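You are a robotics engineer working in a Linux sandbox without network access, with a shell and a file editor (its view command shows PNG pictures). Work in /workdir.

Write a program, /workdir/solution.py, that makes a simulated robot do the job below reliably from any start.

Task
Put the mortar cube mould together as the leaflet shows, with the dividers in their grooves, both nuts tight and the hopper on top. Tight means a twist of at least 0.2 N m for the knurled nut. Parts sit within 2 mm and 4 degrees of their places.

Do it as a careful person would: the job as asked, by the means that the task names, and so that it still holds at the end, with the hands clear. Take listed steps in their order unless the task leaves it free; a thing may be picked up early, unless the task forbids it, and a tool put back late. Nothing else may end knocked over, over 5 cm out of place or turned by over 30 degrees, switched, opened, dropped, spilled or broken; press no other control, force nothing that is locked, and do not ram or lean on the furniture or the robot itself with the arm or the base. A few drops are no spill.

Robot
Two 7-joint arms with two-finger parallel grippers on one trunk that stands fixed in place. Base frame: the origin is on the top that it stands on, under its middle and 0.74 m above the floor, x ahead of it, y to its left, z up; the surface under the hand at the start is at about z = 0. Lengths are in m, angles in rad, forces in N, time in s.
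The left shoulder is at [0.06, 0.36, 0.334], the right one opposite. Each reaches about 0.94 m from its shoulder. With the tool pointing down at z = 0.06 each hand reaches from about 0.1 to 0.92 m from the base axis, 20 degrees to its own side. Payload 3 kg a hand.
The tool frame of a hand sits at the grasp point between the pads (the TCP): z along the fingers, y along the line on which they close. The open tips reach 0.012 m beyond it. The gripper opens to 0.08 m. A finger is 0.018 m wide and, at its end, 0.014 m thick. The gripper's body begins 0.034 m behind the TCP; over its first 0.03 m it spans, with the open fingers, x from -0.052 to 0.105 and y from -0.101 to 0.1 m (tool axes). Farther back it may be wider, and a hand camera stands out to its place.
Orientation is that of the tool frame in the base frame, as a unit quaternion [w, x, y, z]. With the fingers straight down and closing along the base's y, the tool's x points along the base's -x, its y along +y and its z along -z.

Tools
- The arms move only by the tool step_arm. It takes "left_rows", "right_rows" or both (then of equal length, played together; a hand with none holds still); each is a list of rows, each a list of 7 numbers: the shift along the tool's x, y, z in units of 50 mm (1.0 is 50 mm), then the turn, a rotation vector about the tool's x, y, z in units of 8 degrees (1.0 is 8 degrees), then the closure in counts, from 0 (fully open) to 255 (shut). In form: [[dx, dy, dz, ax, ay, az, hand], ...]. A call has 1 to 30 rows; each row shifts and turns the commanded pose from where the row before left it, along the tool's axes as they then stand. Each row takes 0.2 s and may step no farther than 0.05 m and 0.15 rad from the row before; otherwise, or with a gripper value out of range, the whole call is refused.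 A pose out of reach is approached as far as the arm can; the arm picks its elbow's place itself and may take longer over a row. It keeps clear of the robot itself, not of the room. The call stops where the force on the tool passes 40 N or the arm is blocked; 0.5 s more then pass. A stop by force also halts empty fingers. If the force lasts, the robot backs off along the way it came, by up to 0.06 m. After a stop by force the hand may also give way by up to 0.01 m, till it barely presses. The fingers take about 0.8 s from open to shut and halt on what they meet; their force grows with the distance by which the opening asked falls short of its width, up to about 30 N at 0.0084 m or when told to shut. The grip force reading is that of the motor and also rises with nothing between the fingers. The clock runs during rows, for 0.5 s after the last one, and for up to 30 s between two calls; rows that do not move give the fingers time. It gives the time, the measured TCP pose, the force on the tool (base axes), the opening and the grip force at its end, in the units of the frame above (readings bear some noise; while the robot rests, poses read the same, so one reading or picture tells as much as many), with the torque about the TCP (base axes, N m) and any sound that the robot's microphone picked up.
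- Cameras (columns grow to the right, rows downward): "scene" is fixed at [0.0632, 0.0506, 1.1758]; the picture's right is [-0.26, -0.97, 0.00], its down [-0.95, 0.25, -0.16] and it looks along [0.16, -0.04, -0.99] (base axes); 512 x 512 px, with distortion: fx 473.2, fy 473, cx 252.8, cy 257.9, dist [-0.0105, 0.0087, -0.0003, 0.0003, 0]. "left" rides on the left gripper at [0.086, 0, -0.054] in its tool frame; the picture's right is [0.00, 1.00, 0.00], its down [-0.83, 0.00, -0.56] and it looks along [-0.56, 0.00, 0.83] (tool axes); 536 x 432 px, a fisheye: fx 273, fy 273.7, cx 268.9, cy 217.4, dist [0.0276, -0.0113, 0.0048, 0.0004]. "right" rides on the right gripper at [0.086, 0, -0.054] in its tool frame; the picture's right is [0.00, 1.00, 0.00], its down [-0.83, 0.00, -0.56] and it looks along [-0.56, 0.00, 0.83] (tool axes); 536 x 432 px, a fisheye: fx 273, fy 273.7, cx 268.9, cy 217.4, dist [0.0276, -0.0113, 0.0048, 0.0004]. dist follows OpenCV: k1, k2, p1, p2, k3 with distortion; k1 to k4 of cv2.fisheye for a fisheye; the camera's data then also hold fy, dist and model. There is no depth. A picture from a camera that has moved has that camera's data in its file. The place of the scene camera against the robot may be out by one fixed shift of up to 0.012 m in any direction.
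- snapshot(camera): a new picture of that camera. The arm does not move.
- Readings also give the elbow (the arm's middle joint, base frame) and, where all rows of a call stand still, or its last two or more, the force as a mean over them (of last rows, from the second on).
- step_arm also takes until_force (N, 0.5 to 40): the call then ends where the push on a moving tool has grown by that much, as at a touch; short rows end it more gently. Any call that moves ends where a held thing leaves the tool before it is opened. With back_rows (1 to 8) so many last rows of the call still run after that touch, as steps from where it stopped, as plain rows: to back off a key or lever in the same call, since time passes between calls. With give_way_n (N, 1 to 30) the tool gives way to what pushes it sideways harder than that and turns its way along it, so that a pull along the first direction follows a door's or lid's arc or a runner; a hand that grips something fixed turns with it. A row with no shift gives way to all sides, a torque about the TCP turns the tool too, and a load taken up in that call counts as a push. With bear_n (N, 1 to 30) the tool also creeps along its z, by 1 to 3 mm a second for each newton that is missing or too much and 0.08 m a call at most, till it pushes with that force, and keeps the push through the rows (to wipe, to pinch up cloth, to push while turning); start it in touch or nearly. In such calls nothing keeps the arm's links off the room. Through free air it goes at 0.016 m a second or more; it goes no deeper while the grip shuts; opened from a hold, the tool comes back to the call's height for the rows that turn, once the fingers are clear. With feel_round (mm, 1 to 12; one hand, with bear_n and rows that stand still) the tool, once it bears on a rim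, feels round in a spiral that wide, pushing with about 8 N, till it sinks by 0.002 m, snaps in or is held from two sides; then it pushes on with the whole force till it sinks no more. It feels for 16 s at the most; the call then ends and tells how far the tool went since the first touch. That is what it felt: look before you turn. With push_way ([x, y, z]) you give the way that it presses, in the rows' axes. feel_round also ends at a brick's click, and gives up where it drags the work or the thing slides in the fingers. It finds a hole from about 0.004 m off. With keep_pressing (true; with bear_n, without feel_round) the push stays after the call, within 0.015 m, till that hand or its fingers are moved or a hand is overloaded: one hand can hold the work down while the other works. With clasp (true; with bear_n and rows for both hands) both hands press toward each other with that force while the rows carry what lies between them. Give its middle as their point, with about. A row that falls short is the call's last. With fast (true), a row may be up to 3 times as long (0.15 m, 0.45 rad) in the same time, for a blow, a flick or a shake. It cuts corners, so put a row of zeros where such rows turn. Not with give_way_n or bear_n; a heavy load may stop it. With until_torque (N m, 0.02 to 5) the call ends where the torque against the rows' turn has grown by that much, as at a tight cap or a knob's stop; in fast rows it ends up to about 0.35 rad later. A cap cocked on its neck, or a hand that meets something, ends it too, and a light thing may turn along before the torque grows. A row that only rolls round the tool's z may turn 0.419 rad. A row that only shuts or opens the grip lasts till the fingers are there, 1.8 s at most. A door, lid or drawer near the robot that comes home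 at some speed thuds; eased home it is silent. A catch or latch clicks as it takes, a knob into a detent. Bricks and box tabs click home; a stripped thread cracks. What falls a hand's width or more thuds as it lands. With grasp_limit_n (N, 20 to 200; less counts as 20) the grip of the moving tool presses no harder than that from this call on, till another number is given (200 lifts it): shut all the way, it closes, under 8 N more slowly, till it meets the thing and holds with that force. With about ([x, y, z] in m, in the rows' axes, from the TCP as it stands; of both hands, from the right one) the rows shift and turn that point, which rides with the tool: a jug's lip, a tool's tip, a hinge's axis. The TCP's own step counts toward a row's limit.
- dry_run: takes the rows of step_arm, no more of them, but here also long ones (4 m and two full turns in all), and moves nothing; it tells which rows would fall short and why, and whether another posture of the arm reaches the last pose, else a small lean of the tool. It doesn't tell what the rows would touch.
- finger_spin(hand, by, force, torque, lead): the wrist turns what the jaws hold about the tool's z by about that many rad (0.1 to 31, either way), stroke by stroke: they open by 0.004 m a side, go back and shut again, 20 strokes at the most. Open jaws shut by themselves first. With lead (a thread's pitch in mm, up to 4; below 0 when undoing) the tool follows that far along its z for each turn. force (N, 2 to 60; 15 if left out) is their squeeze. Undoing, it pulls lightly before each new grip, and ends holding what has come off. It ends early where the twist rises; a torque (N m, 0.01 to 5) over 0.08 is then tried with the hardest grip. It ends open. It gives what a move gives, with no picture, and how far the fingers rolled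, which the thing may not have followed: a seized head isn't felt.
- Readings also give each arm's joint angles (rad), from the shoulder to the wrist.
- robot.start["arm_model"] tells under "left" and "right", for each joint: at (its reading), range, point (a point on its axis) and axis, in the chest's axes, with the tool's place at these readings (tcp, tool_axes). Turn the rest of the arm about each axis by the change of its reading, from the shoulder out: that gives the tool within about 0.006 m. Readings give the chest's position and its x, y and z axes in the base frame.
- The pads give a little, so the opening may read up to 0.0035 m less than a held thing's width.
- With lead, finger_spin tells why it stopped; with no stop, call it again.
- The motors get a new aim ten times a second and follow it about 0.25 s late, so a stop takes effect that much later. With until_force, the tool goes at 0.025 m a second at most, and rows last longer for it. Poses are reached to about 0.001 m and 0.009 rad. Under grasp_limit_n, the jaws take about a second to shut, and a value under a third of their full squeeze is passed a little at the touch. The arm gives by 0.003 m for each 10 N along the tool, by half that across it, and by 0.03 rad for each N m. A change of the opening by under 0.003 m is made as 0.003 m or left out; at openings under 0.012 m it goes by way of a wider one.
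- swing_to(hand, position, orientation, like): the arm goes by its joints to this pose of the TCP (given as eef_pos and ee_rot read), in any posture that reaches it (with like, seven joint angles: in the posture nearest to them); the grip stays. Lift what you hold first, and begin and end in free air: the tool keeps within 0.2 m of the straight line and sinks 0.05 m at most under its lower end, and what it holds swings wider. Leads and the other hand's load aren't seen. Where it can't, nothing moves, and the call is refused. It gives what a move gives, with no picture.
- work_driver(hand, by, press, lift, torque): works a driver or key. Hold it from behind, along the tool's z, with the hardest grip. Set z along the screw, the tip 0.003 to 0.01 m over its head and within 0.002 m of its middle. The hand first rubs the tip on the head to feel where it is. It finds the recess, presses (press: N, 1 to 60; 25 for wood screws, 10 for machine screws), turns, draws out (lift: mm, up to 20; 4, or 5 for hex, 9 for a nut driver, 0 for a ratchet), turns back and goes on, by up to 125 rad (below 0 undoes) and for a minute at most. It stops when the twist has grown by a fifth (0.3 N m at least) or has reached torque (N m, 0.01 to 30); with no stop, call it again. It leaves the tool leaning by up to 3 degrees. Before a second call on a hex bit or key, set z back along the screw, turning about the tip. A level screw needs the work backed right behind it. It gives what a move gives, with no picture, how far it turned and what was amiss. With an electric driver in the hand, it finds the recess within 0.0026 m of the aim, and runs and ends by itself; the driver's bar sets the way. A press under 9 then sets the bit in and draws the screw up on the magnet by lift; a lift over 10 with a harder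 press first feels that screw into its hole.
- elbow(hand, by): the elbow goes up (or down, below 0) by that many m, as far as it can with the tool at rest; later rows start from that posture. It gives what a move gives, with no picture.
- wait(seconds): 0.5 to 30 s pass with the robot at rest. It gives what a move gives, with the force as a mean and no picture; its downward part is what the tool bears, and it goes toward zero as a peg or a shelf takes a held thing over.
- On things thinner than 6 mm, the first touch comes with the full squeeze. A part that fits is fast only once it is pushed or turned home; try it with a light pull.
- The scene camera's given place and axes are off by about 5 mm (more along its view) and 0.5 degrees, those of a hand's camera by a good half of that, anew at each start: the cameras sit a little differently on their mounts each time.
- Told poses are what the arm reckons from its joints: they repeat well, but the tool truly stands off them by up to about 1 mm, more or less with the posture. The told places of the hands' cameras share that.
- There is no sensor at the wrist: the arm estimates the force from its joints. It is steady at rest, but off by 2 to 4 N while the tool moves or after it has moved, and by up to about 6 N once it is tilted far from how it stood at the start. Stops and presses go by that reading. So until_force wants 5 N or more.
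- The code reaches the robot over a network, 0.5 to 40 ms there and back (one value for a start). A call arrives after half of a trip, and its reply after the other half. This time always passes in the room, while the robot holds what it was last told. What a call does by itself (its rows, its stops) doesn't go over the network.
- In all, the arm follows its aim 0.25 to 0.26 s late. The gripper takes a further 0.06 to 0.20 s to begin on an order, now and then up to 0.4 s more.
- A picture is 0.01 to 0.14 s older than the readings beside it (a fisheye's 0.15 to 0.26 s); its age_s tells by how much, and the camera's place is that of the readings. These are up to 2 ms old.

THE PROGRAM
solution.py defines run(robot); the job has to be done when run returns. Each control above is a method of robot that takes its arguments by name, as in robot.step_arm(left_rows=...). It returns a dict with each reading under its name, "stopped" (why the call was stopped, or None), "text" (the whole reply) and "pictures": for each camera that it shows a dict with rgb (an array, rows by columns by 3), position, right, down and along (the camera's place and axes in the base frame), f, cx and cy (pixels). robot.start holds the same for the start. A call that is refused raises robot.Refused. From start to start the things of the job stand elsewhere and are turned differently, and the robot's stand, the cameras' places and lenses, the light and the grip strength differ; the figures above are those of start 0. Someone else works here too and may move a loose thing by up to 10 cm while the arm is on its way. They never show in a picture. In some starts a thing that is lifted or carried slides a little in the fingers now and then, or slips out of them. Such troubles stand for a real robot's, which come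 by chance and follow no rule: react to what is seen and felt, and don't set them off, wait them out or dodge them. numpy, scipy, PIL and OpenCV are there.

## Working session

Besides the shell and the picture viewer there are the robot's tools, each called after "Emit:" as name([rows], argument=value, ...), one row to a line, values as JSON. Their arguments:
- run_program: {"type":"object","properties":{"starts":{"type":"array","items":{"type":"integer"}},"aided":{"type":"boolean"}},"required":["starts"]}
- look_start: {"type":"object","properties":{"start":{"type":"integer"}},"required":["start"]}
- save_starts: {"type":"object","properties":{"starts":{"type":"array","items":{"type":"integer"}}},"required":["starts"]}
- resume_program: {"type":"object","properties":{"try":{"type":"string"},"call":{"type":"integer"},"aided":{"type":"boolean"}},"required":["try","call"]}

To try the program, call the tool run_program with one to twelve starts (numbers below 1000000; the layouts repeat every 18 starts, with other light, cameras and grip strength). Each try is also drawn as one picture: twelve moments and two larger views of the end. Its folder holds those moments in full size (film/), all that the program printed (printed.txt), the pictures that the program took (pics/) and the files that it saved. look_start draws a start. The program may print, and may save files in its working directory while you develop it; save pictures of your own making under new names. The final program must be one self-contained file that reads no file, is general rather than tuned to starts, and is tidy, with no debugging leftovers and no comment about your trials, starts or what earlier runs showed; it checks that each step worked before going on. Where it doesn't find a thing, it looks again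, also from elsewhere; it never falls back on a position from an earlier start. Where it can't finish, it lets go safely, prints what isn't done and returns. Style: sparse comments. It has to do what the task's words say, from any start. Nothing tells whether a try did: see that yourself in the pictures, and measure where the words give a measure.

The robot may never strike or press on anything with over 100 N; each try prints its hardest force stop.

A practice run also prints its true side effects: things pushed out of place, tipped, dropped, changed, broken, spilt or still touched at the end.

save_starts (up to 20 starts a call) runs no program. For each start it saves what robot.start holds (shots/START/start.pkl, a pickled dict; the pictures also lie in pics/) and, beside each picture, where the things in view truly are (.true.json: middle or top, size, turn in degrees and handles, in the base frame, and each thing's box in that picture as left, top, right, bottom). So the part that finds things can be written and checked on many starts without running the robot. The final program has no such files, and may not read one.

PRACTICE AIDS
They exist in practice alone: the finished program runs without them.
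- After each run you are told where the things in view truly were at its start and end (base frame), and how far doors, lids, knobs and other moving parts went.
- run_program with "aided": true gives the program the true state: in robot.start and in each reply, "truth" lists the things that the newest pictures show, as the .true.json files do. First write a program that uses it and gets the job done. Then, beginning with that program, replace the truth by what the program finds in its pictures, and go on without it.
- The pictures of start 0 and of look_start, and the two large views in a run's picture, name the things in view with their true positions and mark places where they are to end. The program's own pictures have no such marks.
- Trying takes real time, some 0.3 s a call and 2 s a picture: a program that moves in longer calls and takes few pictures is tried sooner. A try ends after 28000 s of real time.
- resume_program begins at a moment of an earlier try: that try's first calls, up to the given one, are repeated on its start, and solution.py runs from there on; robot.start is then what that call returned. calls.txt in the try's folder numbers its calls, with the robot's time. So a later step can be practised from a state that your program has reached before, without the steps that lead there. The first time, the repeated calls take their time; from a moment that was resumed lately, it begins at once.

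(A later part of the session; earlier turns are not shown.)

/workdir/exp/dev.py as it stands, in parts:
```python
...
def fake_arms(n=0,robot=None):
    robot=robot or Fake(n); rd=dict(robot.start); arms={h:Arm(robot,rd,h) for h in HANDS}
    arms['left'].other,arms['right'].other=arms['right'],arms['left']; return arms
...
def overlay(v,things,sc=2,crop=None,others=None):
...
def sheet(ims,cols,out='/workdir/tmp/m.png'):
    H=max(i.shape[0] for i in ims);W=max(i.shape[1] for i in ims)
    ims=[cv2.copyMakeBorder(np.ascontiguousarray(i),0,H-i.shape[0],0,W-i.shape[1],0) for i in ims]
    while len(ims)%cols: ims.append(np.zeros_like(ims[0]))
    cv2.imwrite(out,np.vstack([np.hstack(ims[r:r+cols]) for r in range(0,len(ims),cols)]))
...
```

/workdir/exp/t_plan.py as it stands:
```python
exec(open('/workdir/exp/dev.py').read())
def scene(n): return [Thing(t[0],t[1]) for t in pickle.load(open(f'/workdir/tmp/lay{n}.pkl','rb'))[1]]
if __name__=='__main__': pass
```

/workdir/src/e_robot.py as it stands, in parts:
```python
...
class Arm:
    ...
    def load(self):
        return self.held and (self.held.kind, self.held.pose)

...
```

```bash
cd /workdir && cat src/g_job.py; cat exp/rec.py exp/rec2.py exp/res.py exp/e9.py exp/dev.py
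```

```text
# ---------------------------------------------------------------- the job

SURVEY = [(0.28, 0.60, 34), (0.42, 0.42, 10), (0.45, 0.10, 10), (0.26, 0.12, 34)]
IN_VIEW = np.array([2 * MM, 2 * MM, 1 * MM, 0.25 * DEG, 0.25 * DEG, 0.7 * DEG])
IN_SEAT = np.array([2 * MM, 2 * MM, 1 * MM, 1 * DEG, 1 * DEG, 1 * DEG])
CAMERA_PLACE, CAMERA_WAY = np.array([0.086, 0, -0.054]), np.array([-0.56, 0, 0.83])
FOUND = 0.45
IN_PLAY = np.array([0.3 * MM, 0.3 * MM, 0, 0, 0, 0.15 * DEG])


class Job:
    def __init__(self, robot):
        readings = dict(robot.start)
        self.arms = [Arm(robot, readings, hand) for hand in HANDS]
        self.arms[0].other, self.arms[1].other = self.arms[::-1]
        self.things = []
        self.floor = 0.27
        self.busy, self.goal = self.arms[0], np.eye(4)

    def all(self, kind):
        return [t for t in self.things if t.kind == kind]

    @property
    def base(self):
        return self.all("base")[0]

    def room(self, arm, without=None, parked=True):
        return Room(arm, [t for t in self.things if t is not without], self.floor, PARK if parked else None)

    def park(self, arm):
        if np.abs(arm.q - PARK).max() > 0.12:
            arm.travel(PARK, self.room(arm, parked=False))

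    def go(self, arm, q):
        self.park(arm.other)
        arm.travel(q, self.room(arm, parked=False))

    def bring(self, arm, tool):
        """Takes the hand to a pose in free air, if it can get there."""
        room = self.room(arm)
        q = room.posture([tool], arm.load, arm.q)[1]
        if q is None or room.hand_gap(tool[None], arm.opening)[0] < 0.01:
            return False
        try:
            self.go(arm, q)
        except Blocked:
            return False
        return True

    # ------------------------------------------------------------ looking round

    def survey(self):
        for arm in self.arms:
            arm.move(raised(arm.aim, max(0.0, 0.36 - arm.aim[2, 3])))
        views = {arm: [] for arm in self.arms}
        for arm in self.arms:
            side = np.sign(arm.chain.shoulder[1])
            for x, y, pitch in SURVEY:
                if self.bring(arm, flat(x, side * y, 0.34) @ DOWN @ pitched(pitch * DEG)):
                    views[arm].append(arm.look())
            arm.bench[:] = bench_colour(views[arm])
        self.count(sum(views.values(), []))
        self.floor = 0.0
        for arm in self.arms[::-1]:
            views[arm] += self.spin_views(arm)
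        every = sum(views.values(), [])
        for arm in self.arms:
            rough_trim(views[arm], [t for t in self.things if t.kind not in ("leaflet", "rack", "hopper")],
                       self.all("leaflet")[0])
        self.things = []
        self.count(every)
        for arm in self.arms:
            copies = [Thing(t.kind, t.pose) for t in self.things]
            fit(views[arm], [(t, ON_BENCH) for t in copies if t.kind != "leaflet"], copies, TRIM, (2, 1.5, 1, 1))
        for thing in self.things:
            lay_on(steepest(every, thing, 3), thing, self.things, 2 * MM, 2 * DEG)
        self.sort_walls(every)
        self.find_label()

    def count(self, views):
        for kind, number in KIT.items():
            if len(self.all(kind)) < number:
                self.things += spot(kind, views, BENCH, self.things, number - len(self.all(kind)))

    def spin_views(self, arm):
        """Pictures from beside the base with only the last joint turned, which show how the camera is mounted."""
        base, room = self.base.pose, self.room(arm)
        out = base[:3, 1] * np.sign(base[:2, 1] @ (arm.chain.shoulder[:2] / 3 - base[:2, 3]))
        for centre in (base[:3, 3] + 0.13 * out, base[:3, 3] + 0.08 * out, base[:3, 3], (0.3, 0, 0)):
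            q = room.posture([flat(*centre[:2], 0.19) @ DOWN], near=arm.q)[1]
            if q is None:
                continue
            postures = np.c_[np.tile(q[:6], (13, 1)), np.linspace(-3.1, 1.55, 13)]
            if min(room.arm_gap(postures).min(), room.hand_gap(arm.chain.tools(postures), OPEN).min()) > 0.01:
                views = []
                for q in postures[::4] if arm.q[6] < -0.8 else postures[::-4]:
                    self.go(arm, q)
                    views.append(arm.look())
                return views
        return []

    def sort_walls(self, views):
        walls = self.all("wall")
        grooves = [tell_wall(steepest(views, wall, 3), wall) for wall in walls]
        middle = np.argmax([g.min() / max(g.max(), 1) for g in grooves])
        for k, wall in enumerate(walls):
            wall.kind = "middle wall" if k == middle else "side wall"
            wall.shape = SHAPES[wall.kind]
            wall.pose = wall.pose if grooves[k][0] > grooves[k][1] else wall.pose @ HALF_TURN
        self.grooves = grooves

    def find_label(self):
        """Turns the base's frame so that the label is on its -y face."""
        faces = sorted((self.base.pose, self.base.pose @ HALF_TURN), key=lambda T: -T[:2, 1] @ T[:2, 3])
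        arms = sorted(self.arms, key=lambda arm: np.linalg.norm(arm.chain.shoulder[:2] - self.base.xy))
        for face, (pitch, y), turn, arm in itertools.product(faces, ((-20, -0.09), (0, -0.07)), (90, 120, 60), arms):
            if self.bring(arm, face @ flat(0, y, 0.12, turn * DEG) @ DOWN @ pitched(pitch * DEG)):
                view = arm.look()
                self.confirm(view, self.base)
                face = self.base.pose if face[:2, 0] @ self.base.pose[:2, 0] > 0 else self.base.pose @ HALF_TURN
                self.label = contrast = label_contrast(view, face, [t for t in self.things if t is not self.base])
                if contrast is not None:
                    self.base.pose = face if contrast > 1.45 else face @ HALF_TURN
                    return

    # ------------------------------------------------------------ finding again

    def glances(self, point, distance=0.27):
        """Pictures of a point, first from above and then from all round, by whichever hand gets there."""
        eyes = []
        while True:
            options = []
            for arm, yaw, pitch in itertools.product(self.arms, ROUND, (34, 10, -8)):
                tool = flat(0, 0, 0, yaw * DEG) @ DOWN @ pitched(pitch * DEG)
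                eye = point - distance * tool[:3, :3] @ CAMERA_WAY
                tool[:3, 3] = eye - tool[:3, :3] @ CAMERA_PLACE
                stale = sum(np.exp(-np.linalg.norm(eye - old) / 0.1) for old in eyes)
                options.append((8 * stale + (34 - pitch) / 40 + 3 * bool(arm.held) + (arm is not self.busy)
                                + abs(wrap(yaw_of(tool) - yaw_of(arm.pose))) / 3
                                + 8 * max(0, np.linalg.norm(tool[:2, 3] - arm.chain.shoulder[:2]) - 0.65), arm, tool))
            arm = next((arm for cost, arm, tool in sorted(options, key=lambda o: o[0]) if cost < 12 and self.bring(arm, tool)), None)
            if arm is None:
                return
            view = arm.look()
            eyes.append(view.eye)
            yield view

    def hunt(self, thing):
        """Finds a thing that was moved or has fallen."""
        others = [t for t in self.things if t is not thing]
        views = list(itertools.islice(self.glances(np.r_[thing.xy, 0.02]), 5))
        kind = "wall" if "wall" in thing.kind else thing.kind
        for found in spot(kind, views, square(thing.xy, 0.16), others, 1):
            poses = [found.pose, found.pose @ HALF_TURN]
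            thing.pose = min(poses, key=lambda T: apart(T, thing.pose)[1])
            if thing.kind == "side wall":
                thing.pose = thing.pose @ (np.eye(4), HALF_TURN)[np.argmax(tell_wall(views, thing))]
            thing.lost, thing.seat = False, None
            return self.move_mould(self.base.pose)
        raise RuntimeError(f"the {thing.kind} was not found again")

    def recover(self, trouble):
        for arm in self.arms:
            arm.back_out()
        if not isinstance(trouble, (Slid, Missing)):
            self.busy.mishaps.append(self.goal)
        for thing in self.things:
            if thing.lost:
                self.hunt(thing)

    # ------------------------------------------------------------ taking

    def confirm(self, view, thing):
        before = thing.pose
        lay_on([view], thing, self.things, 4 * MM, 3 * DEG)
        if support([view], thing, self.things)[0] < FOUND:
            thing.pose = before
            raise Missing(thing)

    def feel(self, view, plan):
        thing = plan.thing
        if feel(view, thing, self.things) < 0.3:
            thing.astray = True
            raise Slid(f"the {thing.kind} has shifted in the fingers")
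        change = six(thing.pose @ plan.grasp.held)
        if np.linalg.norm(change[:3]) > 4 * MM or abs(change[4]) > 3 * DEG:
            raise Slid(f"the {thing.kind} has slid in the fingers")

    def start(self, arm, reach):
        self.busy, self.goal = arm, reach.tool
        self.go(arm, reach.q)
        arm.way_out = [shifted(reach.tool, step) for step in reach.way]

    def take(self, plan):
        arm, thing, grasp, pick = plan.arm, plan.thing, plan.grasp, plan.pick
        self.goal = plan.put.tool
        if not Route(self.room(arm, thing), (pick.q, plan.put.q), grasp.width, (thing.kind, inv(grasp.held))).find():
            self.busy = arm
            raise Trouble(f"no free way for the {thing.kind}")
        self.start(arm, pick)
        arm.grip(pick.opening)
        top = apply(thing.pose, thing.shape.points)[:, 2].max()
        clear = top + 7 * MM - lowest(finger_boxes(pick.opening), pick.tool[None])[0]
        for steps in (pick.way[-2::-1] + [(0, 0, clear)], [(0, 0, 0)]):
            self.confirm(arm.look(), thing)
            arm.approach(*[shifted(thing.pose @ grasp.pose, step) for step in steps])
        self.confirm(arm.look(), thing)
        miss = six(inv(arm.pose) @ thing.pose @ grasp.pose)
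        arm.grip(0)
        if not max(grasp.width - 3.5 * MM, 1.5 * MM) < arm.opening < grasp.width + 3 * MM:
            arm.grip(pick.opening)
            arm.mishaps.append(pick.tool)
            raise Missing(thing, "was missed by the fingers")
        arm.hold(thing, nudge(miss * (1, 0, 1, 0, 1, 0)) @ inv(grasp.held))
        thing.astray = False
        feel(arm.look(), thing, self.things)
        arm.move(*[shifted(arm.aim, step) for step in pick.way])
        arm.way_out = []

    def set_down(self, plan):
        arm, thing = plan.arm, plan.thing
        self.start(arm, plan.put)
        for height in (0.02, -0.004):
            feel(arm.look(), thing, self.things)
            touched = arm.move(raised(plan.place @ inv(thing.pose), height), step=0.01, until_force=9)
            if touched:
                break
        pose = arm.pose @ thing.pose
        self.let_go(plan, flat(*(pose[:2, 3] - plan.place[:2, 3])) @ plan.place)
        self.confirm(arm.look(), thing)

    def let_go(self, plan, pose):
        plan.arm.release(pose)
        plan.arm.grip(plan.put.opening)
        plan.arm.back_out()

    # ------------------------------------------------------------ putting in

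    def mould(self):
        shape = Shape()
        for thing in self.things:
            if thing is self.base or thing.seat is not None:
                shape.join(thing.shape, inv(self.base.pose) @ thing.pose)
        return Thing("mould", self.base.pose, shape)

    def move_mould(self, pose):
        self.base.pose = pose
        for thing in self.things:
            if thing.seat is not None:
                thing.pose = pose @ thing.seat

    def sight(self, view, kind, place):
        """Where a view shows a seat to be."""
        mould = self.mould()
        loose = [t for t in self.things if t is not self.base and t.seat is None]
        fit([view], [(mould, IN_VIEW)], loose, widths=(4, 2.5, 1.5, 1))
        self.seen = support([view], mould, loose), mould.pose
        if self.seen[0][0] < 0.35:
            raise Missing(self.base)
        self.move_mould(levelled(mould.pose, 0))
        if kind != "divider":
            return mould.pose @ place
        shift = mould.pose @ inv(self.base.pose)
        copies = {t: Thing(t.kind, shift @ t.pose) for t in self.things if t is self.base or t.seat is not None}
        ends = []
        for wall, copy in copies.items():
            if "wall" in wall.kind and wall.seat[1, 3] * place[1, 3] >= 0:
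                copy.pose = mould.pose @ wall.seat
                fit([view], [(copy, IN_PLAY)], loose + list(copies.values()), widths=(1.5, 1))
                end = (place[0, 3], place[1, 3] + np.sign(wall.seat[1, 3] - place[1, 3]) * 23 * MM, place[2, 3])
                ends.append(apply(inv(place) @ inv(mould.pose) @ copy.pose @ inv(wall.seat), end))
        (x0, y0, _), (x1, y1, _) = ends
        return mould.pose @ place @ flat((x0 + x1) / 2, (y0 + y1) / 2, 0, np.arctan((y1 - y0) / (x1 - x0)))

    def line_up(self, plan):
        """The tool pose that would seat the held thing."""
        view = plan.arm.look()
        self.feel(view, plan)
        return self.sight(view, plan.thing.kind, plan.seat) @ inv(plan.thing.pose)

    def put_in(self, plan):
        arm, thing, mouth = plan.arm, plan.thing, PARTS[plan.thing.kind].mouth
        proud = NUT_PROUD * (thing.kind == "nut")
        self.start(arm, plan.put)
        for height in (0.01, 0.003):
            arm.approach(raised(self.line_up(plan), mouth + height))
        for attempt in range(6):
            home = self.line_up(plan)
            arm.move(raised(home, mouth - 0.004), step=0.002, until_force=7)
            if arm.pose[2, 3] - home[2, 3] < mouth - 0.002:
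                arm.move(*[raised(home, proud + z * MM) for z in (3, 1.7, 0.4, -0.9, -2.2)], step=0.005, until_force=12)
            if arm.pose[2, 3] - home[2, 3] < proud + 2 * MM:
                break
            arm.move(raised(home, mouth + 0.003))
        else:
            thing.astray = True
            raise Trouble(f"the {thing.kind} does not go in")
        thing.seat = raised(plan.seat, proud)
        self.let_go(plan, self.base.pose @ thing.seat)
        self.check_seat(arm.look(), thing)

    def check_seat(self, view, thing):
        self.sight(view, None, thing.seat)
        seen = Thing(thing.kind, thing.pose)
        others = [t for t in self.things if t is not thing]
        fit([view], [(seen, IN_SEAT)], others, widths=(4, 2.5, 1.5, 1))
        self.off = six(inv(thing.pose) @ seen.pose), support([view], seen, others)

    # ------------------------------------------------------------ tightening

    def level(self, view, nut):
        """Finds how high a nut stands on its stud."""
        self.sight(view, None, nut.seat)
        search([view], nut, self.things, grid(None, None, (4 * MM, 0.2 * MM), None, None, None), 16)
        fit([view], [(nut, np.array([0, 0, MM, 0, 0, 0]))], self.things, widths=(1.5, 1))
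        nut.seat = inv(self.base.pose) @ nut.pose
        return nut.seat[2, 3]

    def tighten(self, nut):
        options = []
        for arm, grasp in itertools.product(self.arms, PARTS["nut"].grasps):
< truncated 16 characters >rasp.cost < min([o[0] for o in options], default=np.inf):
                room = self.room(arm, nut)
                reach = Reach(room, "nut", raised(nut.pose, 0.001), grasp, 0.045)
                if np.isfinite(reach.cost):
                    sweep = Sweep(room, reach.tool, arm.chain.follow(reach.q, reach.tool)[0][0])
                    far = np.abs(reach.q - arm.q).max()
                    options.append((grasp.cost + reach.cost + 8 / (sweep.stroke + 0.01) - 2 + far / 4, arm, grasp, reach))
        cost, arm, grasp, reach = min(options, key=lambda o: o[0], default=(np.inf,) * 4)
        if cost > 40:
            raise Trouble("no way to turn the nut")
        self.start(arm, reach)
        arm.grip(ROUND_NUT)
        self.level(arm.look(), nut)
        arm.approach(self.round_nut(nut, grasp))
        for _ in range(9):
            left = self.level(arm.look(), nut) - NUT_SEAT
            tool = frame(self.round_nut(nut, grasp)[:3, 3], arm.aim[:3, :3])
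            sweep = Sweep(self.room(arm, nut), tool, arm.q)
            if sweep.stroke < 0.6:
                raise Trouble("no room to turn the nut")
            tool, by = spun(tool, sweep.back), np.clip(left / PITCH + 0.2, 0.5, 2.4) * 2 * np.pi
            if left < 1.5 * MM and self.stroke(arm, nut, spun(tool, min(0, 0.6 - sweep.stroke)), 0.6, 4) > TIGHT:
                nut.tight = True
                return arm.back_out()
            strokes = int(np.ceil(by / sweep.stroke))
            for _ in range(strokes):
                self.stroke(arm, nut, tool, by / strokes)
        raise Trouble("the nut does not get tight")

    @staticmethod
    def round_nut(nut, grasp):
        """The tool pose for turning a nut, with the fingertips well above the clamp bar."""
        return raised(nut.pose, max(MM, 3.5 * MM + NUT_SEAT - nut.seat[2, 3])) @ grasp.pose

    def stroke(self, arm, nut, tool, by, steps=1):
        """Grips the nut, turns it on and lets go; returns the most twist that it bore after one of the steps."""
        arm.way_out = [raised(tool, 0.045)]
        back = wrap(yaw_of(tool) - yaw_of(arm.aim) - 2) + 2
        arm.approach(spun(tool, -back), spun(tool, -back / 2), tool, tool)
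        arm.grip(0)
        if abs(arm.opening - PARTS["nut"].grasps[0].width) > 3 * MM:
            arm.grip(ROUND_NUT)
            raise Missing(nut, "is not on its stud")
        tool, twists = frame((*arm.pose[:2, 3], tool[2, 3]), tool[:3, :3]), []
        for angles in np.linspace(0, by, 2 * steps + 1)[1:].reshape(-1, 2):
            stopped = arm.move(*[spun(raised(tool, -a * PITCH / 5), -a) for a in angles], until_torque=0.9)
            twists.append(arm.torque[2])
            if stopped:
                break
        arm.grip(ROUND_NUT)
        return max(twists) - arm.torque[2]

    # ------------------------------------------------------------ the leaflet's steps

    def vacant(self, seats):
        taken = [t.seat[:3, 3] for t in self.things if t.seat is not None]
        return [s for s in seats if all(np.linalg.norm(s[:3, 3] - p) > 0.009 for p in taken)]

    def advance(self):
        """Does the next piece of work; tells whether there was any left."""
        for nut in self.all("nut"):
            if nut.seat is not None and not nut.tight:
                self.tighten(nut)
        for kind, seats in STEPS:
            if self.vacant(seats):
                plan = Planner(self, kind, self.vacant(seats)).best()
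                if plan is None:
                    raise Trouble(f"no way to move the {kind}")
                if plan.pick:
                    self.take(plan)
                (self.set_down if plan.seat is None else self.put_in)(plan)
                return True
        return False

    def assemble(self):
        trouble, setbacks = None, []
        while True:
            try:
                if trouble:
                    self.recover(trouble)
                while self.advance():
                    pass
                break
            except Trouble as error:
                trouble = error
                print(trouble)
                setbacks.append(sum(t.seat is not None for t in self.things))
                if setbacks.count(setbacks[-1]) > 8:
                    raise
        for arm in self.arms:
            self.park(arm)


def run(robot):
    job = Job(robot)
    job.survey()
    job.assemble()


# dev recorder: saves every snapshot with readings, logs every call
import pickle as _pk, time as _tm, traceback as _tb
np.set_printoptions(suppress=True, linewidth=200, precision=2)
_call = Arm.call
_count = [0]; _calls = [0]
def _log(*a): print(*a,file=open('log.txt','a'))
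def _v(x,d=1): return '['+' '.join(f'{v:.{d}f}' for v in x)+']'
def _six(T): return _v(T[:3,3]*1e3)+_v(rotvec(T)/DEG)
def _logged(self, name, **kw):
    _calls[0]+=1
    try:
        r = _call(self, name, **kw)
    except Trouble as e:
        _log(f'!! REFUSED {name} {e}'); raise
    if name == 'snapshot':
        c = kw['camera']; p = dict(r['pictures'][c]); p['cam'] = c; p['truth'] = r.get('truth')
        p['read'] = {k: v for k, v in self.readings.items() if k not in ('pictures', 'truth', 'text', 'arm_model', 'scene', 'left', 'right')}
        _pk.dump(p, open(f's{_count[0]:03d}.pkl', 'wb')); line = f'snap s{_count[0]:03d} {c}'; _count[0] += 1
    elif 't' in r:
        h = self.hand
        opts = ' '.join(f'{k}={v:.3g}' if isinstance(v,float) else f'{k}={v}' for k, v in kw.items() if not k.endswith('_rows') and k not in ('position', 'orientation', 'like', 'hand'))
        line = f"c{_calls[0]} {r['t']:.0f}s {name} {h[0]} n={len(kw.get(h + '_rows', []))} {opts} p={_v(np.array(r[h + '_eef_pos']) * 1e3)} F={_v(r[h + '_wrist_force'])} Tz={r[h+'_torque'][2]} w={r[h + '_gripper_width']}"
        if 'like' in kw: line += f" J={_v(r[h + '_joint angles'], 2)} dq={np.abs(np.array(kw['like']) - r[h + '_joint angles']).max():.2f}"
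        extra = [l for l in r['text'].split('\n') if not l.startswith(('stops so far','t:', 'left_', 'right_', 'chest', 'left joints', 'right joints'))]
        if extra: line += ' | ' + ' / '.join(extra).replace("the force on the tool changed by as much as was asked; the commanded pose now lies on the row's line, as far along as the tool got","touch")
    else:
        line = f"{name} {r['text']}"
    _log(line)
    return r
Arm.call = _logged

def _wrap(cls,name,after):
    f=getattr(cls,name)
    def g(self,*a,**k):
        t0=_tm.process_time()
        try: r=f(self,*a,**k)
        except Trouble as e:
            after(self,repr(e),_tm.process_time()-t0,*a); raise
        after(self,r,_tm.process_time()-t0,*a); return r
    setattr(cls,name,g)
_job=[None]; _grasp=[np.eye(4)]
def _state(job): return ({a.hand:(a.trim.copy(),a.bench.copy()) for a in job.arms},[(t.kind,t.pose,t.hand and t.hand.hand,t.seat,t.astray,t.tight) for t in job.things])
def _restore(job,f):
    tr,ts=_pk.load(open(f,'rb')); job.things=[]; job.floor=0.0
    for a in job.arms: a.trim[:],a.bench[:]=tr[a.hand]
    for k,p,h,s,*more in ts:
        t=Thing(k,p); t.seat=s; job.things.append(t)
        if more: t.astray,t.tight=more
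        if h: t.hand=job.arms[HANDS.index(h)]; t.hand.held=t; t.hand.closure=255
def _save(): _pk.dump(_state(_job[0]),open(f'c{_calls[0]}.pkl','wb'))
_init=Job.__init__
def _i(self,robot): _init(self,robot); _job[0]=self
Job.__init__=_i
_look=Arm.look
def _lk(self):
    _pk.dump(_state(_job[0]),open(f'w{_count[0]:03d}.pkl','wb')); return _look(self)
Arm.look=_lk
def _sv(job,r,dt):
    _pk.dump(_state(job),open('survey.pkl','wb'))
    for a in job.arms: _log('# trim',a.hand,_six(a.trim))
    _log('# things',len(job.things),f'cpu {dt:.0f}')
_wrap(Job,'survey',_sv)
def _pl(pl,p,dt):
    _save()
    if p: _grasp[0]=g=p.grasp.held
    _log(f'## c{_calls[0]} plan',pl.kind,p and f"{p.arm.hand} {p.cost:.1f} from {_v(p.thing.xy*1e3,0)} grasp {_v(g[:2,3]*1e3,0)} pitch {np.arcsin(g[2,0])/DEG:.0f} skew {p.grasp.skew} "+('seat '+_v(p.seat[:2,3]*1e3,0) if p.seat is not None else 'to '+_six(p.place)),f'cpu {dt:.0f}')
_wrap(Planner,'best',_pl)
_wrap(Job,'confirm',lambda job,r,dt,v,t:_log('# confirm',t.kind,r or '',_six(t.pose),_v(support([v],t,job.things),2)))
_feel=feel
def feel(v,t,o):
    r=_feel(v,t,o); _log('# feel',t.kind,_six(t.pose@_grasp[0]),f'{r:.2f}'); return r
_wrap(Job,'sight',lambda job,r,dt,v,k,p:_log('# sight',_v(job.seen[0],2),_six(job.seen[1]),r if isinstance(r,str) else 'seat off '+_six(inv(job.seen[1]@p)@r)))
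_wrap(Job,'line_up',lambda job,r,dt,p:_log('# part in seat frame',r if isinstance(r,str) else _six(inv(r@p.thing.pose)@p.arm.pose@p.thing.pose)))
_wrap(Job,'check_seat',lambda job,r,dt,v,t:_log('## seated',t.kind,r or '',_v(job.off[0][:3]*1e3),_v(job.off[0][3:]/DEG),_v(job.off[1],2)))
_wrap(Job,'level',lambda job,r,dt,v,t:_log('# level',r if isinstance(r,str) else f'{r*1e3:.1f}',_v(support([v],t,job.things),2)))
_wrap(Job,'tighten',lambda job,r,dt,t:(_save(),_log(f'## c{_calls[0]} tighten',r,f'cpu {dt:.0f}')))
_recover=Job.recover
def _rc(job,e):
    _save(); _log(f'## c{_calls[0]} TROUBLE',repr(e)); return _recover(job,e)
Job.recover=_rc
_run=run
def _guard(f,*a):
    try: f(*a)
    except Exception as e:
        _log('!! '+_tb.format_exc()); print('FAILED',repr(e))
    _save(); _log(f'## c{_calls[0]} end')
def run(robot): _guard(_run,robot)
_wrap(Job,'stroke',lambda job,r,dt,a,n,t,by,*_:_log('# stroke %.1f twist'%by,r if isinstance(r,str) else '%.2f'%r))
_wrap(Job,'find_label',lambda job,r,dt:_log('## label',r,getattr(job,'label','-'),'base yaw %.0f'%(yaw_of(job.base.pose)/DEG),'grooves',np.array(job.grooves).round().tolist()))

def run(robot):
    job=Job(robot); _restore(job,'/workdir/runs/RESUME.pkl'); _guard(job.assemble)

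import os
def run(robot):
    n=int(os.getcwd().split('start')[-1]); rng=np.random.default_rng(n)
    job=Job(robot); _restore(job,f'/workdir/runs/016_start{n}/survey.pkl')
    def drop(kind,over):
        job.things=[t for t in job.things if not t.lost]
        pl=Planner(job,kind,dict(STEPS)[kind]); plan=pl.direct(pl.loose,limit=3)
        if not plan: return
        a,t=plan.arm,plan.thing
        if kind=='side wall' and n in (36,45,48,49,53,37):
            for off,yaw in itertools.product((98,-98) if n%2 else (84,-84),(0,180)):
                g=Grasp(0,14,np.eye(4),off,0,20,yaw,0); r=Reach(pl.rooms[a,t],kind,t.pose,g)
                if r.cost<2 and len(r.way)==1:
                    p2=Plan(0,a,t,g,r,r,place=t.pose); job.take(p2); _log('## offset',off,_six(a.pose@t.pose)); a.call('wait',seconds=3); feel(a.look(),t,job.things); _log('## after',_six(a.pose@t.pose))
                    a.move(raised(r.tool,-.002),step=.01,until_force=12); a.way_out=[raised(r.tool,.085)]; job.let_go(p2,p2.place); job.confirm(a.look(),t); break
        job.take(plan)
        for _ in range(20):
            c=job.base.xy+rng.uniform(-1,1,2)*(.07 if over else .22); c[0]=np.clip(c[0],.25,.5)
            T=flat(*c,rng.uniform(.14,.2),yaw_of(a.pose)+rng.uniform(-1,1))@DOWN@frame(R=rot((*rng.uniform(-.25,.25,2),0)))
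            if job.bring(a,T): break
        v=rng.uniform(-.3,.3,2).round(2).tolist(); a.release(a.pose@t.pose); t.lost=True; a.closure=100
        a.call('step_arm',**{a.hand+'_rows':[[*v,0,0,0,0,c] for c in (255,100,100,100)]}); a.aim=a.pose; a.grip(0)
        k=_count[0]; list(itertools.islice(job.glances(np.r_[t.xy,0.02]),5)); _log('## drop',kind,job.things.index(t),k,_count[0])
    def test():
        for a in job.arms: a.move(raised(a.aim,max(0,.3-a.aim[2,3])))
        built=n in (37,40,43,46,47)
        if built:
            while sum(t.seat is not None for t in job.things)<4: job.advance()
        for kind in (['divider']*3+['clamp bar','nut','divider','hopper'] if built else ['side wall','middle wall','side wall','divider','divider','clamp bar','nut']):
            try: drop(kind,rng.random()<(.7 if built else .4))
            except Trouble as e:
                _log('## trouble',e)
                for a in job.arms:
                    if a.held: t=a.release(a.pose@a.held.pose); t.lost=True; a.grip(.04)
                    a.back_out()
    _guard(test)
import pickle,glob,sys,os,time
def _src(*fs):
    for f in fs: exec(compile(open('/workdir/'+f).read(),f,'exec'),globals())
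_src(*[f[len('/workdir/'):] for f in sorted(glob.glob('/workdir/src/*.py'))])
np.set_printoptions(suppress=True,linewidth=200,precision=2)
def tool_of(rd,h):
    q=rd[h+'_ee_rot']; return frame(rd[h+'_eef_pos'],Rotation.from_quat([*q[1:],q[0]]).as_matrix())
class Fake:
    class Refused(Exception): pass
    def __init__(s,n=0): s.start=pickle.load(open(f'/workdir/shots/{n%18}/start.pkl','rb'))
def fake_arms(n=0,robot=None):
    robot=robot or Fake(n); rd=dict(robot.start); arms={h:Arm(robot,rd,h) for h in HANDS}
    arms['left'].other,arms['right'].other=arms['right'],arms['left']; return arms
def load(f,arms):
    p=pickle.load(open(f,'rb')); h=p['cam']; a=arms[h]; a.readings.update(p['read'])
    a.robot.wait=lambda seconds:{}
    a.robot.snapshot=lambda camera:{'pictures':{h:p}}
    v=a.look(); v.name=os.path.basename(f); v.hand=h; v.truth=p.get('truth'); v.read=p['read']; return v
def overlay(v,things,sc=2,crop=None,others=None):
    im=v.rgb.astype(np.uint8)[...,::-1].copy(); im[v.free==0]//=2
    im=cv2.resize(im,None,fx=sc,fy=sc,interpolation=cv2.INTER_CUBIC)
    for t in things:
        e=Edges(v,t,others or things,2.5)
        if not len(e): continue
        at,hh=e.peaks(); ok=((np.abs(at)<1)&(hh>1.3*EDGE_FLOOR)).any(1)
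        for uv,o in zip(e.uv,ok):
            cv2.circle(im,tuple(np.rint(((uv+.5)*sc-.5)*4).astype(int)),2 if sc<2 else 3,(0,255,0) if o else (255,0,255),-1,cv2.LINE_AA,2)
    if crop: im=im[int(crop[1]*sc):int(crop[3]*sc),int(crop[0]*sc):int(crop[2]*sc)]
    return im[::-1,::-1] if v.fisheye else im
def sheet(ims,cols,out='/workdir/tmp/m.png'):
    H=max(i.shape[0] for i in ims);W=max(i.shape[1] for i in ims)
    ims=[cv2.copyMakeBorder(np.ascontiguousarray(i),0,H-i.shape[0],0,W-i.shape[1],0) for i in ims]
    while len(ims)%cols: ims.append(np.zeros_like(ims[0]))
    cv2.imwrite(out,np.vstack([np.hstack(ims[r:r+cols]) for r in range(0,len(ims),cols)]))
import json
KIND={'mould base':'base','mould middle wall':'middle wall','mould side wall':'side wall','mould divider':'divider','clamp bar':'clamp bar','filling hopper':'hopper','knurled nut':'nut'}
def things_from(lst):
    out={}
    for t in lst:
        k=KIND[t['name']]; yaw=t['yaw']+(90 if k in('divider','clamp bar') else 0)
        out[(k,tuple(t['centre']))]=Thing(k,flat(*t['centre'][:2],t['foot_top_z'][0],yaw*DEG))
    return list(out.values())
def truth_of(n):
    return things_from([t for c in ('scene','left','right') for t in json.load(open(f'/workdir/shots/{n%18}/pics/000_{c}.true.json'))['things']])
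def rundir(n): return f'/workdir/runs/00{5 if n<6 else 6}_start{n}'
def views_of(n):
    arms=fake_arms(n); return [load(f,arms) for f in sorted(glob.glob(rundir(n)+'/s*.pkl'))]
```

```bash
cd /workdir && grep -h -A1 "## offset\|## after" runs/020_*/log.txt | grep "##"; for f in runs/0{09,10,11,12,13,14,15,16,17,18,19,20}_*/log.txt; do grep -H "TROUBLE\|## trouble" $f 2>/dev/null | grep -i "slip\|slid\|where it was\|shifted" | head -3; done | cut -c1-150
```

```text
## offset 84 [205.1 30.9 83.7][-0.8 -0.4 -105.5]
## after [205.2 31.0 83.4][-0.9 -0.4 -105.5]
## offset 98 [158.6 172.8 84.2][-0.4 -0.2 -91.0]
## after [159.5 172.7 80.2][-0.3 -0.1 -91.0]
## offset 84 [221.4 -157.8 83.7][0.5 -0.5 98.2]
## after [221.4 -158.5 84.4][0.2 0.1 98.2]
## offset 84 [169.8 563.1 84.4][0.5 -0.3 133.5]
## after [169.8 563.4 84.1][0.8 -0.4 133.4]
## offset 98 [139.3 109.5 84.1][-0.4 -0.3 -23.1]
## after [139.4 110.0 84.1][-0.1 -0.4 -23.1]
## offset -98 [237.3 -500.2 84.3][-0.6 0.4 101.7]
## after [237.2 -499.4 85.7][-0.2 -0.1 101.8]
## offset 98 [311.6 -484.8 84.2][-0.0 -0.4 -47.1]
## after [311.7 -485.6 85.0][-0.3 0.1 -47.1]
## offset -98 [180.8 189.3 82.5][0.8 0.1 -161.0]
## after [180.8 189.5 83.7][0.6 0.1 -161.0]
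runs/016_start37/log.txt:## c683 TROUBLE Missing('the base is not where it was')
runs/016_start40/log.txt:## c244 TROUBLE Slid('the divider has slid in the fingers')
runs/016_start43/log.txt:## c138 TROUBLE Missing('the side wall is not where it was')
runs/016_start43/log.txt:## c169 TROUBLE Missing('the side wall slipped out of the fingers')
runs/016_start45/log.txt:## c441 TROUBLE Slid('the divider has slid in the fingers')
runs/016_start45/log.txt:## c558 TROUBLE Missing('the nut is not where it was')
runs/016_start45/log.txt:## c864 TROUBLE Missing('the hopper is not where it was')
runs/016_start46/log.txt:## c76 TROUBLE Missing('the middle wall slipped out of the fingers')
runs/016_start47/log.txt:## c202 TROUBLE Slid('the divider has slid in the fingers')
runs/016_start47/log.txt:## c436 TROUBLE Missing('the clamp bar is not where it was')
runs/016_start53/log.txt:## c390 TROUBLE Missing('the divider slipped out of the fingers')
runs/016_start53/log.txt:## c615 TROUBLE Missing('the nut is not where it was')
runs/016_start53/log.txt:## c636 TROUBLE Missing('the nut is not where it was')
runs/020_start45/log.txt:## trouble the divider is not where it was
runs/020_start48/log.txt:## trouble the nut is not where it was
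```

```bash
cd /workdir && for f in runs/016_start43 runs/016_start46 runs/016_start53 runs/020_start47; do echo $f; grep -B5 -m1 "REFUSED.*slipped" $f/log.txt | cut -c1-210; done; ls runs | tail -30; cat runs/016_start46/printed.txt | head; ls runs/016_start46 | grep -v pkl
```

```text
runs/016_start43
# confirm side wall  [229.7 -266.9 0.0][0.0 0.0 -79.9] [0.80 687.55]
c166 216s step_arm l n=1  p=[225.5 -243.1 33.8] F=[-0.5 -0.5 1.6] Tz=-0.04 w=0.0139
c167 217s wait l n=0 seconds=0.5 p=[225.5 -243.1 33.8] F=[-0.7 -0.3 1.7] Tz=-0.03 w=0.0139
snap s043 left
# feel side wall [-0.1 0.3 -0.1][0.1 0.2 0.2] 0.91
!! REFUSED step_arm the side wall slipped out of the fingers
runs/016_start46
c72 105s step_arm l n=1  p=[157.1 -80.4 33.8] F=[-1.3 0.6 0.6] Tz=0.16 w=0.014
c73 106s wait l n=0 seconds=0.5 p=[157.1 -80.4 33.8] F=[-1.2 0.7 0.8] Tz=0.17 w=0.014
snap s020 left
# feel middle wall [-0.1 0.2 -0.6][0.1 -0.1 -0.0] 1.00
c75 107s step_arm l n=3  p=[156.5 -80.3 118.8] F=[-0.5 0.9 -1.7] Tz=0.02 w=0.014
!! REFUSED swing_to the middle wall slipped out of the fingers
runs/016_start53
# confirm divider  [409.9 -360.6 6.0][0.0 0.0 11.5] [0.88 335.82]
c387 475s step_arm r n=1  p=[409.4 -360.6 41.9] F=[0.0 1.1 0.8] Tz=-0.11 w=0.0078
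c388 476s wait r n=0 seconds=0.5 p=[409.4 -360.6 41.9] F=[0.0 0.8 0.8] Tz=-0.12 w=0.0078
snap s100 right
# feel divider [-0.5 -0.0 -0.1][-0.0 -0.1 -0.1] 0.96
!! REFUSED step_arm the divider slipped out of the fingers
runs/020_start47
# confirm divider  [302.5 85.5 6.0][0.0 0.0 3.1] [0.93 312.19]
c105 123s step_arm r n=1  p=[301.7 85.0 42.2] F=[-0.3 1.0 1.0] Tz=-0.06 w=0.0076
c106 124s wait r n=0 seconds=0.5 p=[301.7 85.0 42.2] F=[-0.2 0.9 1.0] Tz=-0.06 w=0.0076
snap s027 right
# feel divider [-0.9 -0.1 0.3][-0.1 -0.2 -0.1] 0.95
!! REFUSED step_arm the divider slipped out of the fingers
012_start21
013_start13
013_start14
013_start17
013_start9
014_start21
015_start21
016_start36
016_start37
016_start38
016_start40
016_start42
016_start43
016_start45
016_start46
016_start47
016_start48
016_start49
016_start53
017_start49
018_start49
019_start0
020_start36
020_start43
020_start45
020_start46
020_start47
020_start48
020_start49
020_start53
the middle wall slipped out of the fingers
FAILED RuntimeError('the middle wall was not found again')
calls.txt
film.png
log.txt
printed.txt
solution.py
```

```bash
cd /workdir && grep "## drop" runs/020_*/log.txt; cat exp/t_job.py; cat tmp/see.py; cat tmp/sub.py
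```

```text
runs/020_start36/log.txt:## drop side wall 6 10 15
runs/020_start36/log.txt:## drop middle wall 6 19 24
runs/020_start36/log.txt:## drop divider 15 28 33
runs/020_start36/log.txt:## drop divider 14 37 42
runs/020_start36/log.txt:## drop nut 8 48 53
runs/020_start45/log.txt:## drop side wall 6 10 15
runs/020_start45/log.txt:## drop middle wall 5 19 24
runs/020_start45/log.txt:## drop side wall 5 28 33
runs/020_start45/log.txt:## drop divider 10 37 42
runs/020_start45/log.txt:## drop clamp bar 6 48 53
runs/020_start45/log.txt:## drop nut 7 57 62
runs/020_start46/log.txt:## drop divider 14 36 41
runs/020_start46/log.txt:## drop divider 15 45 50
runs/020_start46/log.txt:## drop divider 14 54 59
runs/020_start46/log.txt:## drop clamp bar 8 63 68
runs/020_start46/log.txt:## drop nut 9 72 77
runs/020_start46/log.txt:## drop divider 10 81 86
runs/020_start46/log.txt:## drop hopper 2 90 95
runs/020_start48/log.txt:## drop side wall 5 10 15
runs/020_start48/log.txt:## drop middle wall 6 19 24
runs/020_start48/log.txt:## drop side wall 5 34 39
runs/020_start48/log.txt:## drop divider 16 43 48
runs/020_start48/log.txt:## drop divider 14 52 57
runs/020_start48/log.txt:## drop clamp bar 5 61 66
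runs/020_start49/log.txt:## drop side wall 7 10 15
runs/020_start49/log.txt:## drop middle wall 6 19 24
runs/020_start49/log.txt:## drop side wall 5 34 39
runs/020_start49/log.txt:## drop divider 13 43 48
runs/020_start49/log.txt:## drop divider 13 52 57
runs/020_start49/log.txt:## drop clamp bar 5 61 66
runs/020_start49/log.txt:## drop nut 6 70 75
runs/020_start53/log.txt:## drop side wall 5 10 15
runs/020_start53/log.txt:## drop middle wall 5 19 24
runs/020_start53/log.txt:## drop side wall 5 34 39
runs/020_start53/log.txt:## drop divider 13 43 48
runs/020_start53/log.txt:## drop divider 10 52 57
runs/020_start53/log.txt:## drop clamp bar 5 61 66
# offline: plans and routes of the whole job, with arms that teleport
exec(open('/workdir/exp/t_plan.py').read().split("if __name__")[0])
def setq(a,q):
    T=a.chain.tools(q)[0]; a.readings[a.hand+'_joint angles']=list(q); a.readings[a.hand+'_eef_pos']=list(T[:3,3])
    x,y,z,w=Rotation.from_matrix(T[:3,:3]).as_quat(); a.readings[a.hand+'_ee_rot']=[w,x,y,z]; a.aim=T
SW=[0,0.]
def _swing(a,q): SW[0]+=1; SW[1]+=np.abs(q-a.q)[:6].max(); setq(a,q)
Arm.swing=_swing
def slide(a,*Ts):
    for T in Ts:
        A=a.pose; n=int(apart(A,T)[0]/.02)+1
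        for k in range(n): setq(a,a.chain.follow(a.q,between(A,T,(k+1)/n))[0][0])
def sim(n,things=None,steps=STEPS):
    job=Job(Fake(n)); job.things=things or scene(n); job.floor=0; t0=time.time(); line=f'{n}:'; SW[:]=0,0; slow=0
    for a in job.arms: setq(a,PARK)
    for kind,seats in steps:
        seats=list(seats); line+=f' | {kind[:3]}'
        for _ in range(8):
            if not seats: break
            t1=time.time(); p=Planner(job,kind,seats).best(); slow=max(slow,time.time()-t1)
            if p is None:
                t=[t for t in job.all(kind) if t.seat is None][0]; line+=f' NONE{t.xy}'; t.seat=seats.pop(0); t.pose=job.base.pose@t.seat; continue
            a,t,g=p.arm,p.thing,p.grasp.held; pit=round(np.arcsin(g[2,0])/DEG)
            line+=f' {a.hand[0].upper()}{p.cost:.1f}'+(f'p{pit}' if pit else '')+(f'o{g[0,3]*1e3:.0f}' if abs(g[0,3])>.01 else '')+('f' if abs(p.pick.q[4])>1.5 else '')+('F' if abs(p.put.q[4])>1.5 else '')+('w' if len(p.pick.way)>1 else '')+(f's{p.grasp.skew}' if p.grasp.skew else '')+('>' if p.seat is None else '')
            def go(q,tag):
                try: job.go(a,q); return ''
                except Trouble: setq(a.other,PARK); setq(a,q); return ' NOWAY'+tag
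            line+=go(p.pick.q,'1'); a.readings[a.hand+'_gripper_width']=p.grasp.width
            a.held=t; t.hand=a; t.pose=inv(g)
            line+=go(p.put.q,'2'); a.readings[a.hand+'_gripper_width']=p.put.opening
            a.held=t.hand=None; t.seat=p.seat; t.pose=p.place if p.seat is None else job.base.pose@p.seat
            slide(a,raised(t.pose@g,.07))
            if p.seat is not None: seats=[s for s in seats if np.linalg.norm(s[:3,3]-p.seat[:3,3])>MM]
    print(line,f'| {time.time()-t0:.0f}s max plan {slow:.0f}s swings {SW[0]} {SW[1]:.0f}rad',flush=True)
if __name__=='__main__':
    for n in map(int,sys.argv[1:]): sim(n)
# see.py run scale cols n n n ... : snapshots with the world model laid over
exec(open('/workdir/exp/dev.py').read())
def world(run,n,arms):
    tr,ts=pickle.load(open(f'{run}/w{n:03d}.pkl','rb')); out=[]
    for h in arms: arms[h].trim[:],arms[h].bench[:]=tr[h]
    for k,p,h,s,*_ in ts:
        t=Thing(k,p); t.seat=s; t.hand=h and arms[h]; out.append(t)
    return out
if __name__=='__main__':
    run=glob.glob('/workdir/runs/'+sys.argv[1])[0]; arms=fake_arms(int(run.split('start')[1])); ims=[]
    for n in map(int,sys.argv[4:]):
        things=world(run,n,arms); v=load(f'{run}/s{n:03d}.pkl',arms)
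        ims.append(overlay(v,[t for t in things if not t.hand or t.hand.hand==v.hand],float(sys.argv[2])))
    sheet(ims,int(sys.argv[3]))
def sub(f,a,b):
    f='/workdir/src/'+f if '/' not in f else '/workdir/'+f
    s=open(f).read(); assert s.count(a)==1,(f,a,s.count(a)); open(f,'w').write(s.replace(a,b))
```

```bash
cd /workdir && export OMP_NUM_THREADS=1; grep -A25 -m1 "REFUSED.*slipped" runs/016_start53/log.txt | grep "snap\|##" | head; grep -A40 -m1 "REFUSED.*slipped" runs/020_start47/log.txt | grep "snap\|##\|!!" | head; grep -n "left the tool\|slip" runs/016_start43/calls.txt | head -3; sed -n 169,171p runs/016_start43/calls.txt | cut -c1-300; python - <<'E'
exec(open('/workdir/tmp/see.py').read().split("if __name__")[0])
ims=[]
for run,ns in (('016_start43',(44,45)),('016_start46',(21,22)),('016_start53',(101,102))):
    run='/workdir/runs/'+run; arms=fake_arms(int(run.split('start')[1]))
    for n in ns:
        v=load(f'{run}/s{n:03d}.pkl',arms); ims.append(overlay(v,[],1))
sheet(ims,2)
E
```

```text
## c390 TROUBLE Missing('the divider slipped out of the fingers')
snap s101 right
snap s102 right
snap s103 right
snap s104 right
snap s105 right
## c411 plan divider right 0.2 from [411 -361] grasp [0 0] pitch 0 skew 0 seat [24 -27] cpu 0
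!! REFUSED step_arm the divider slipped out of the fingers
!! Traceback (most recent call last):
## c108 end
169 218.4 s step_arm
170 219.1 s step_arm
171 220.8 s swing_to
```

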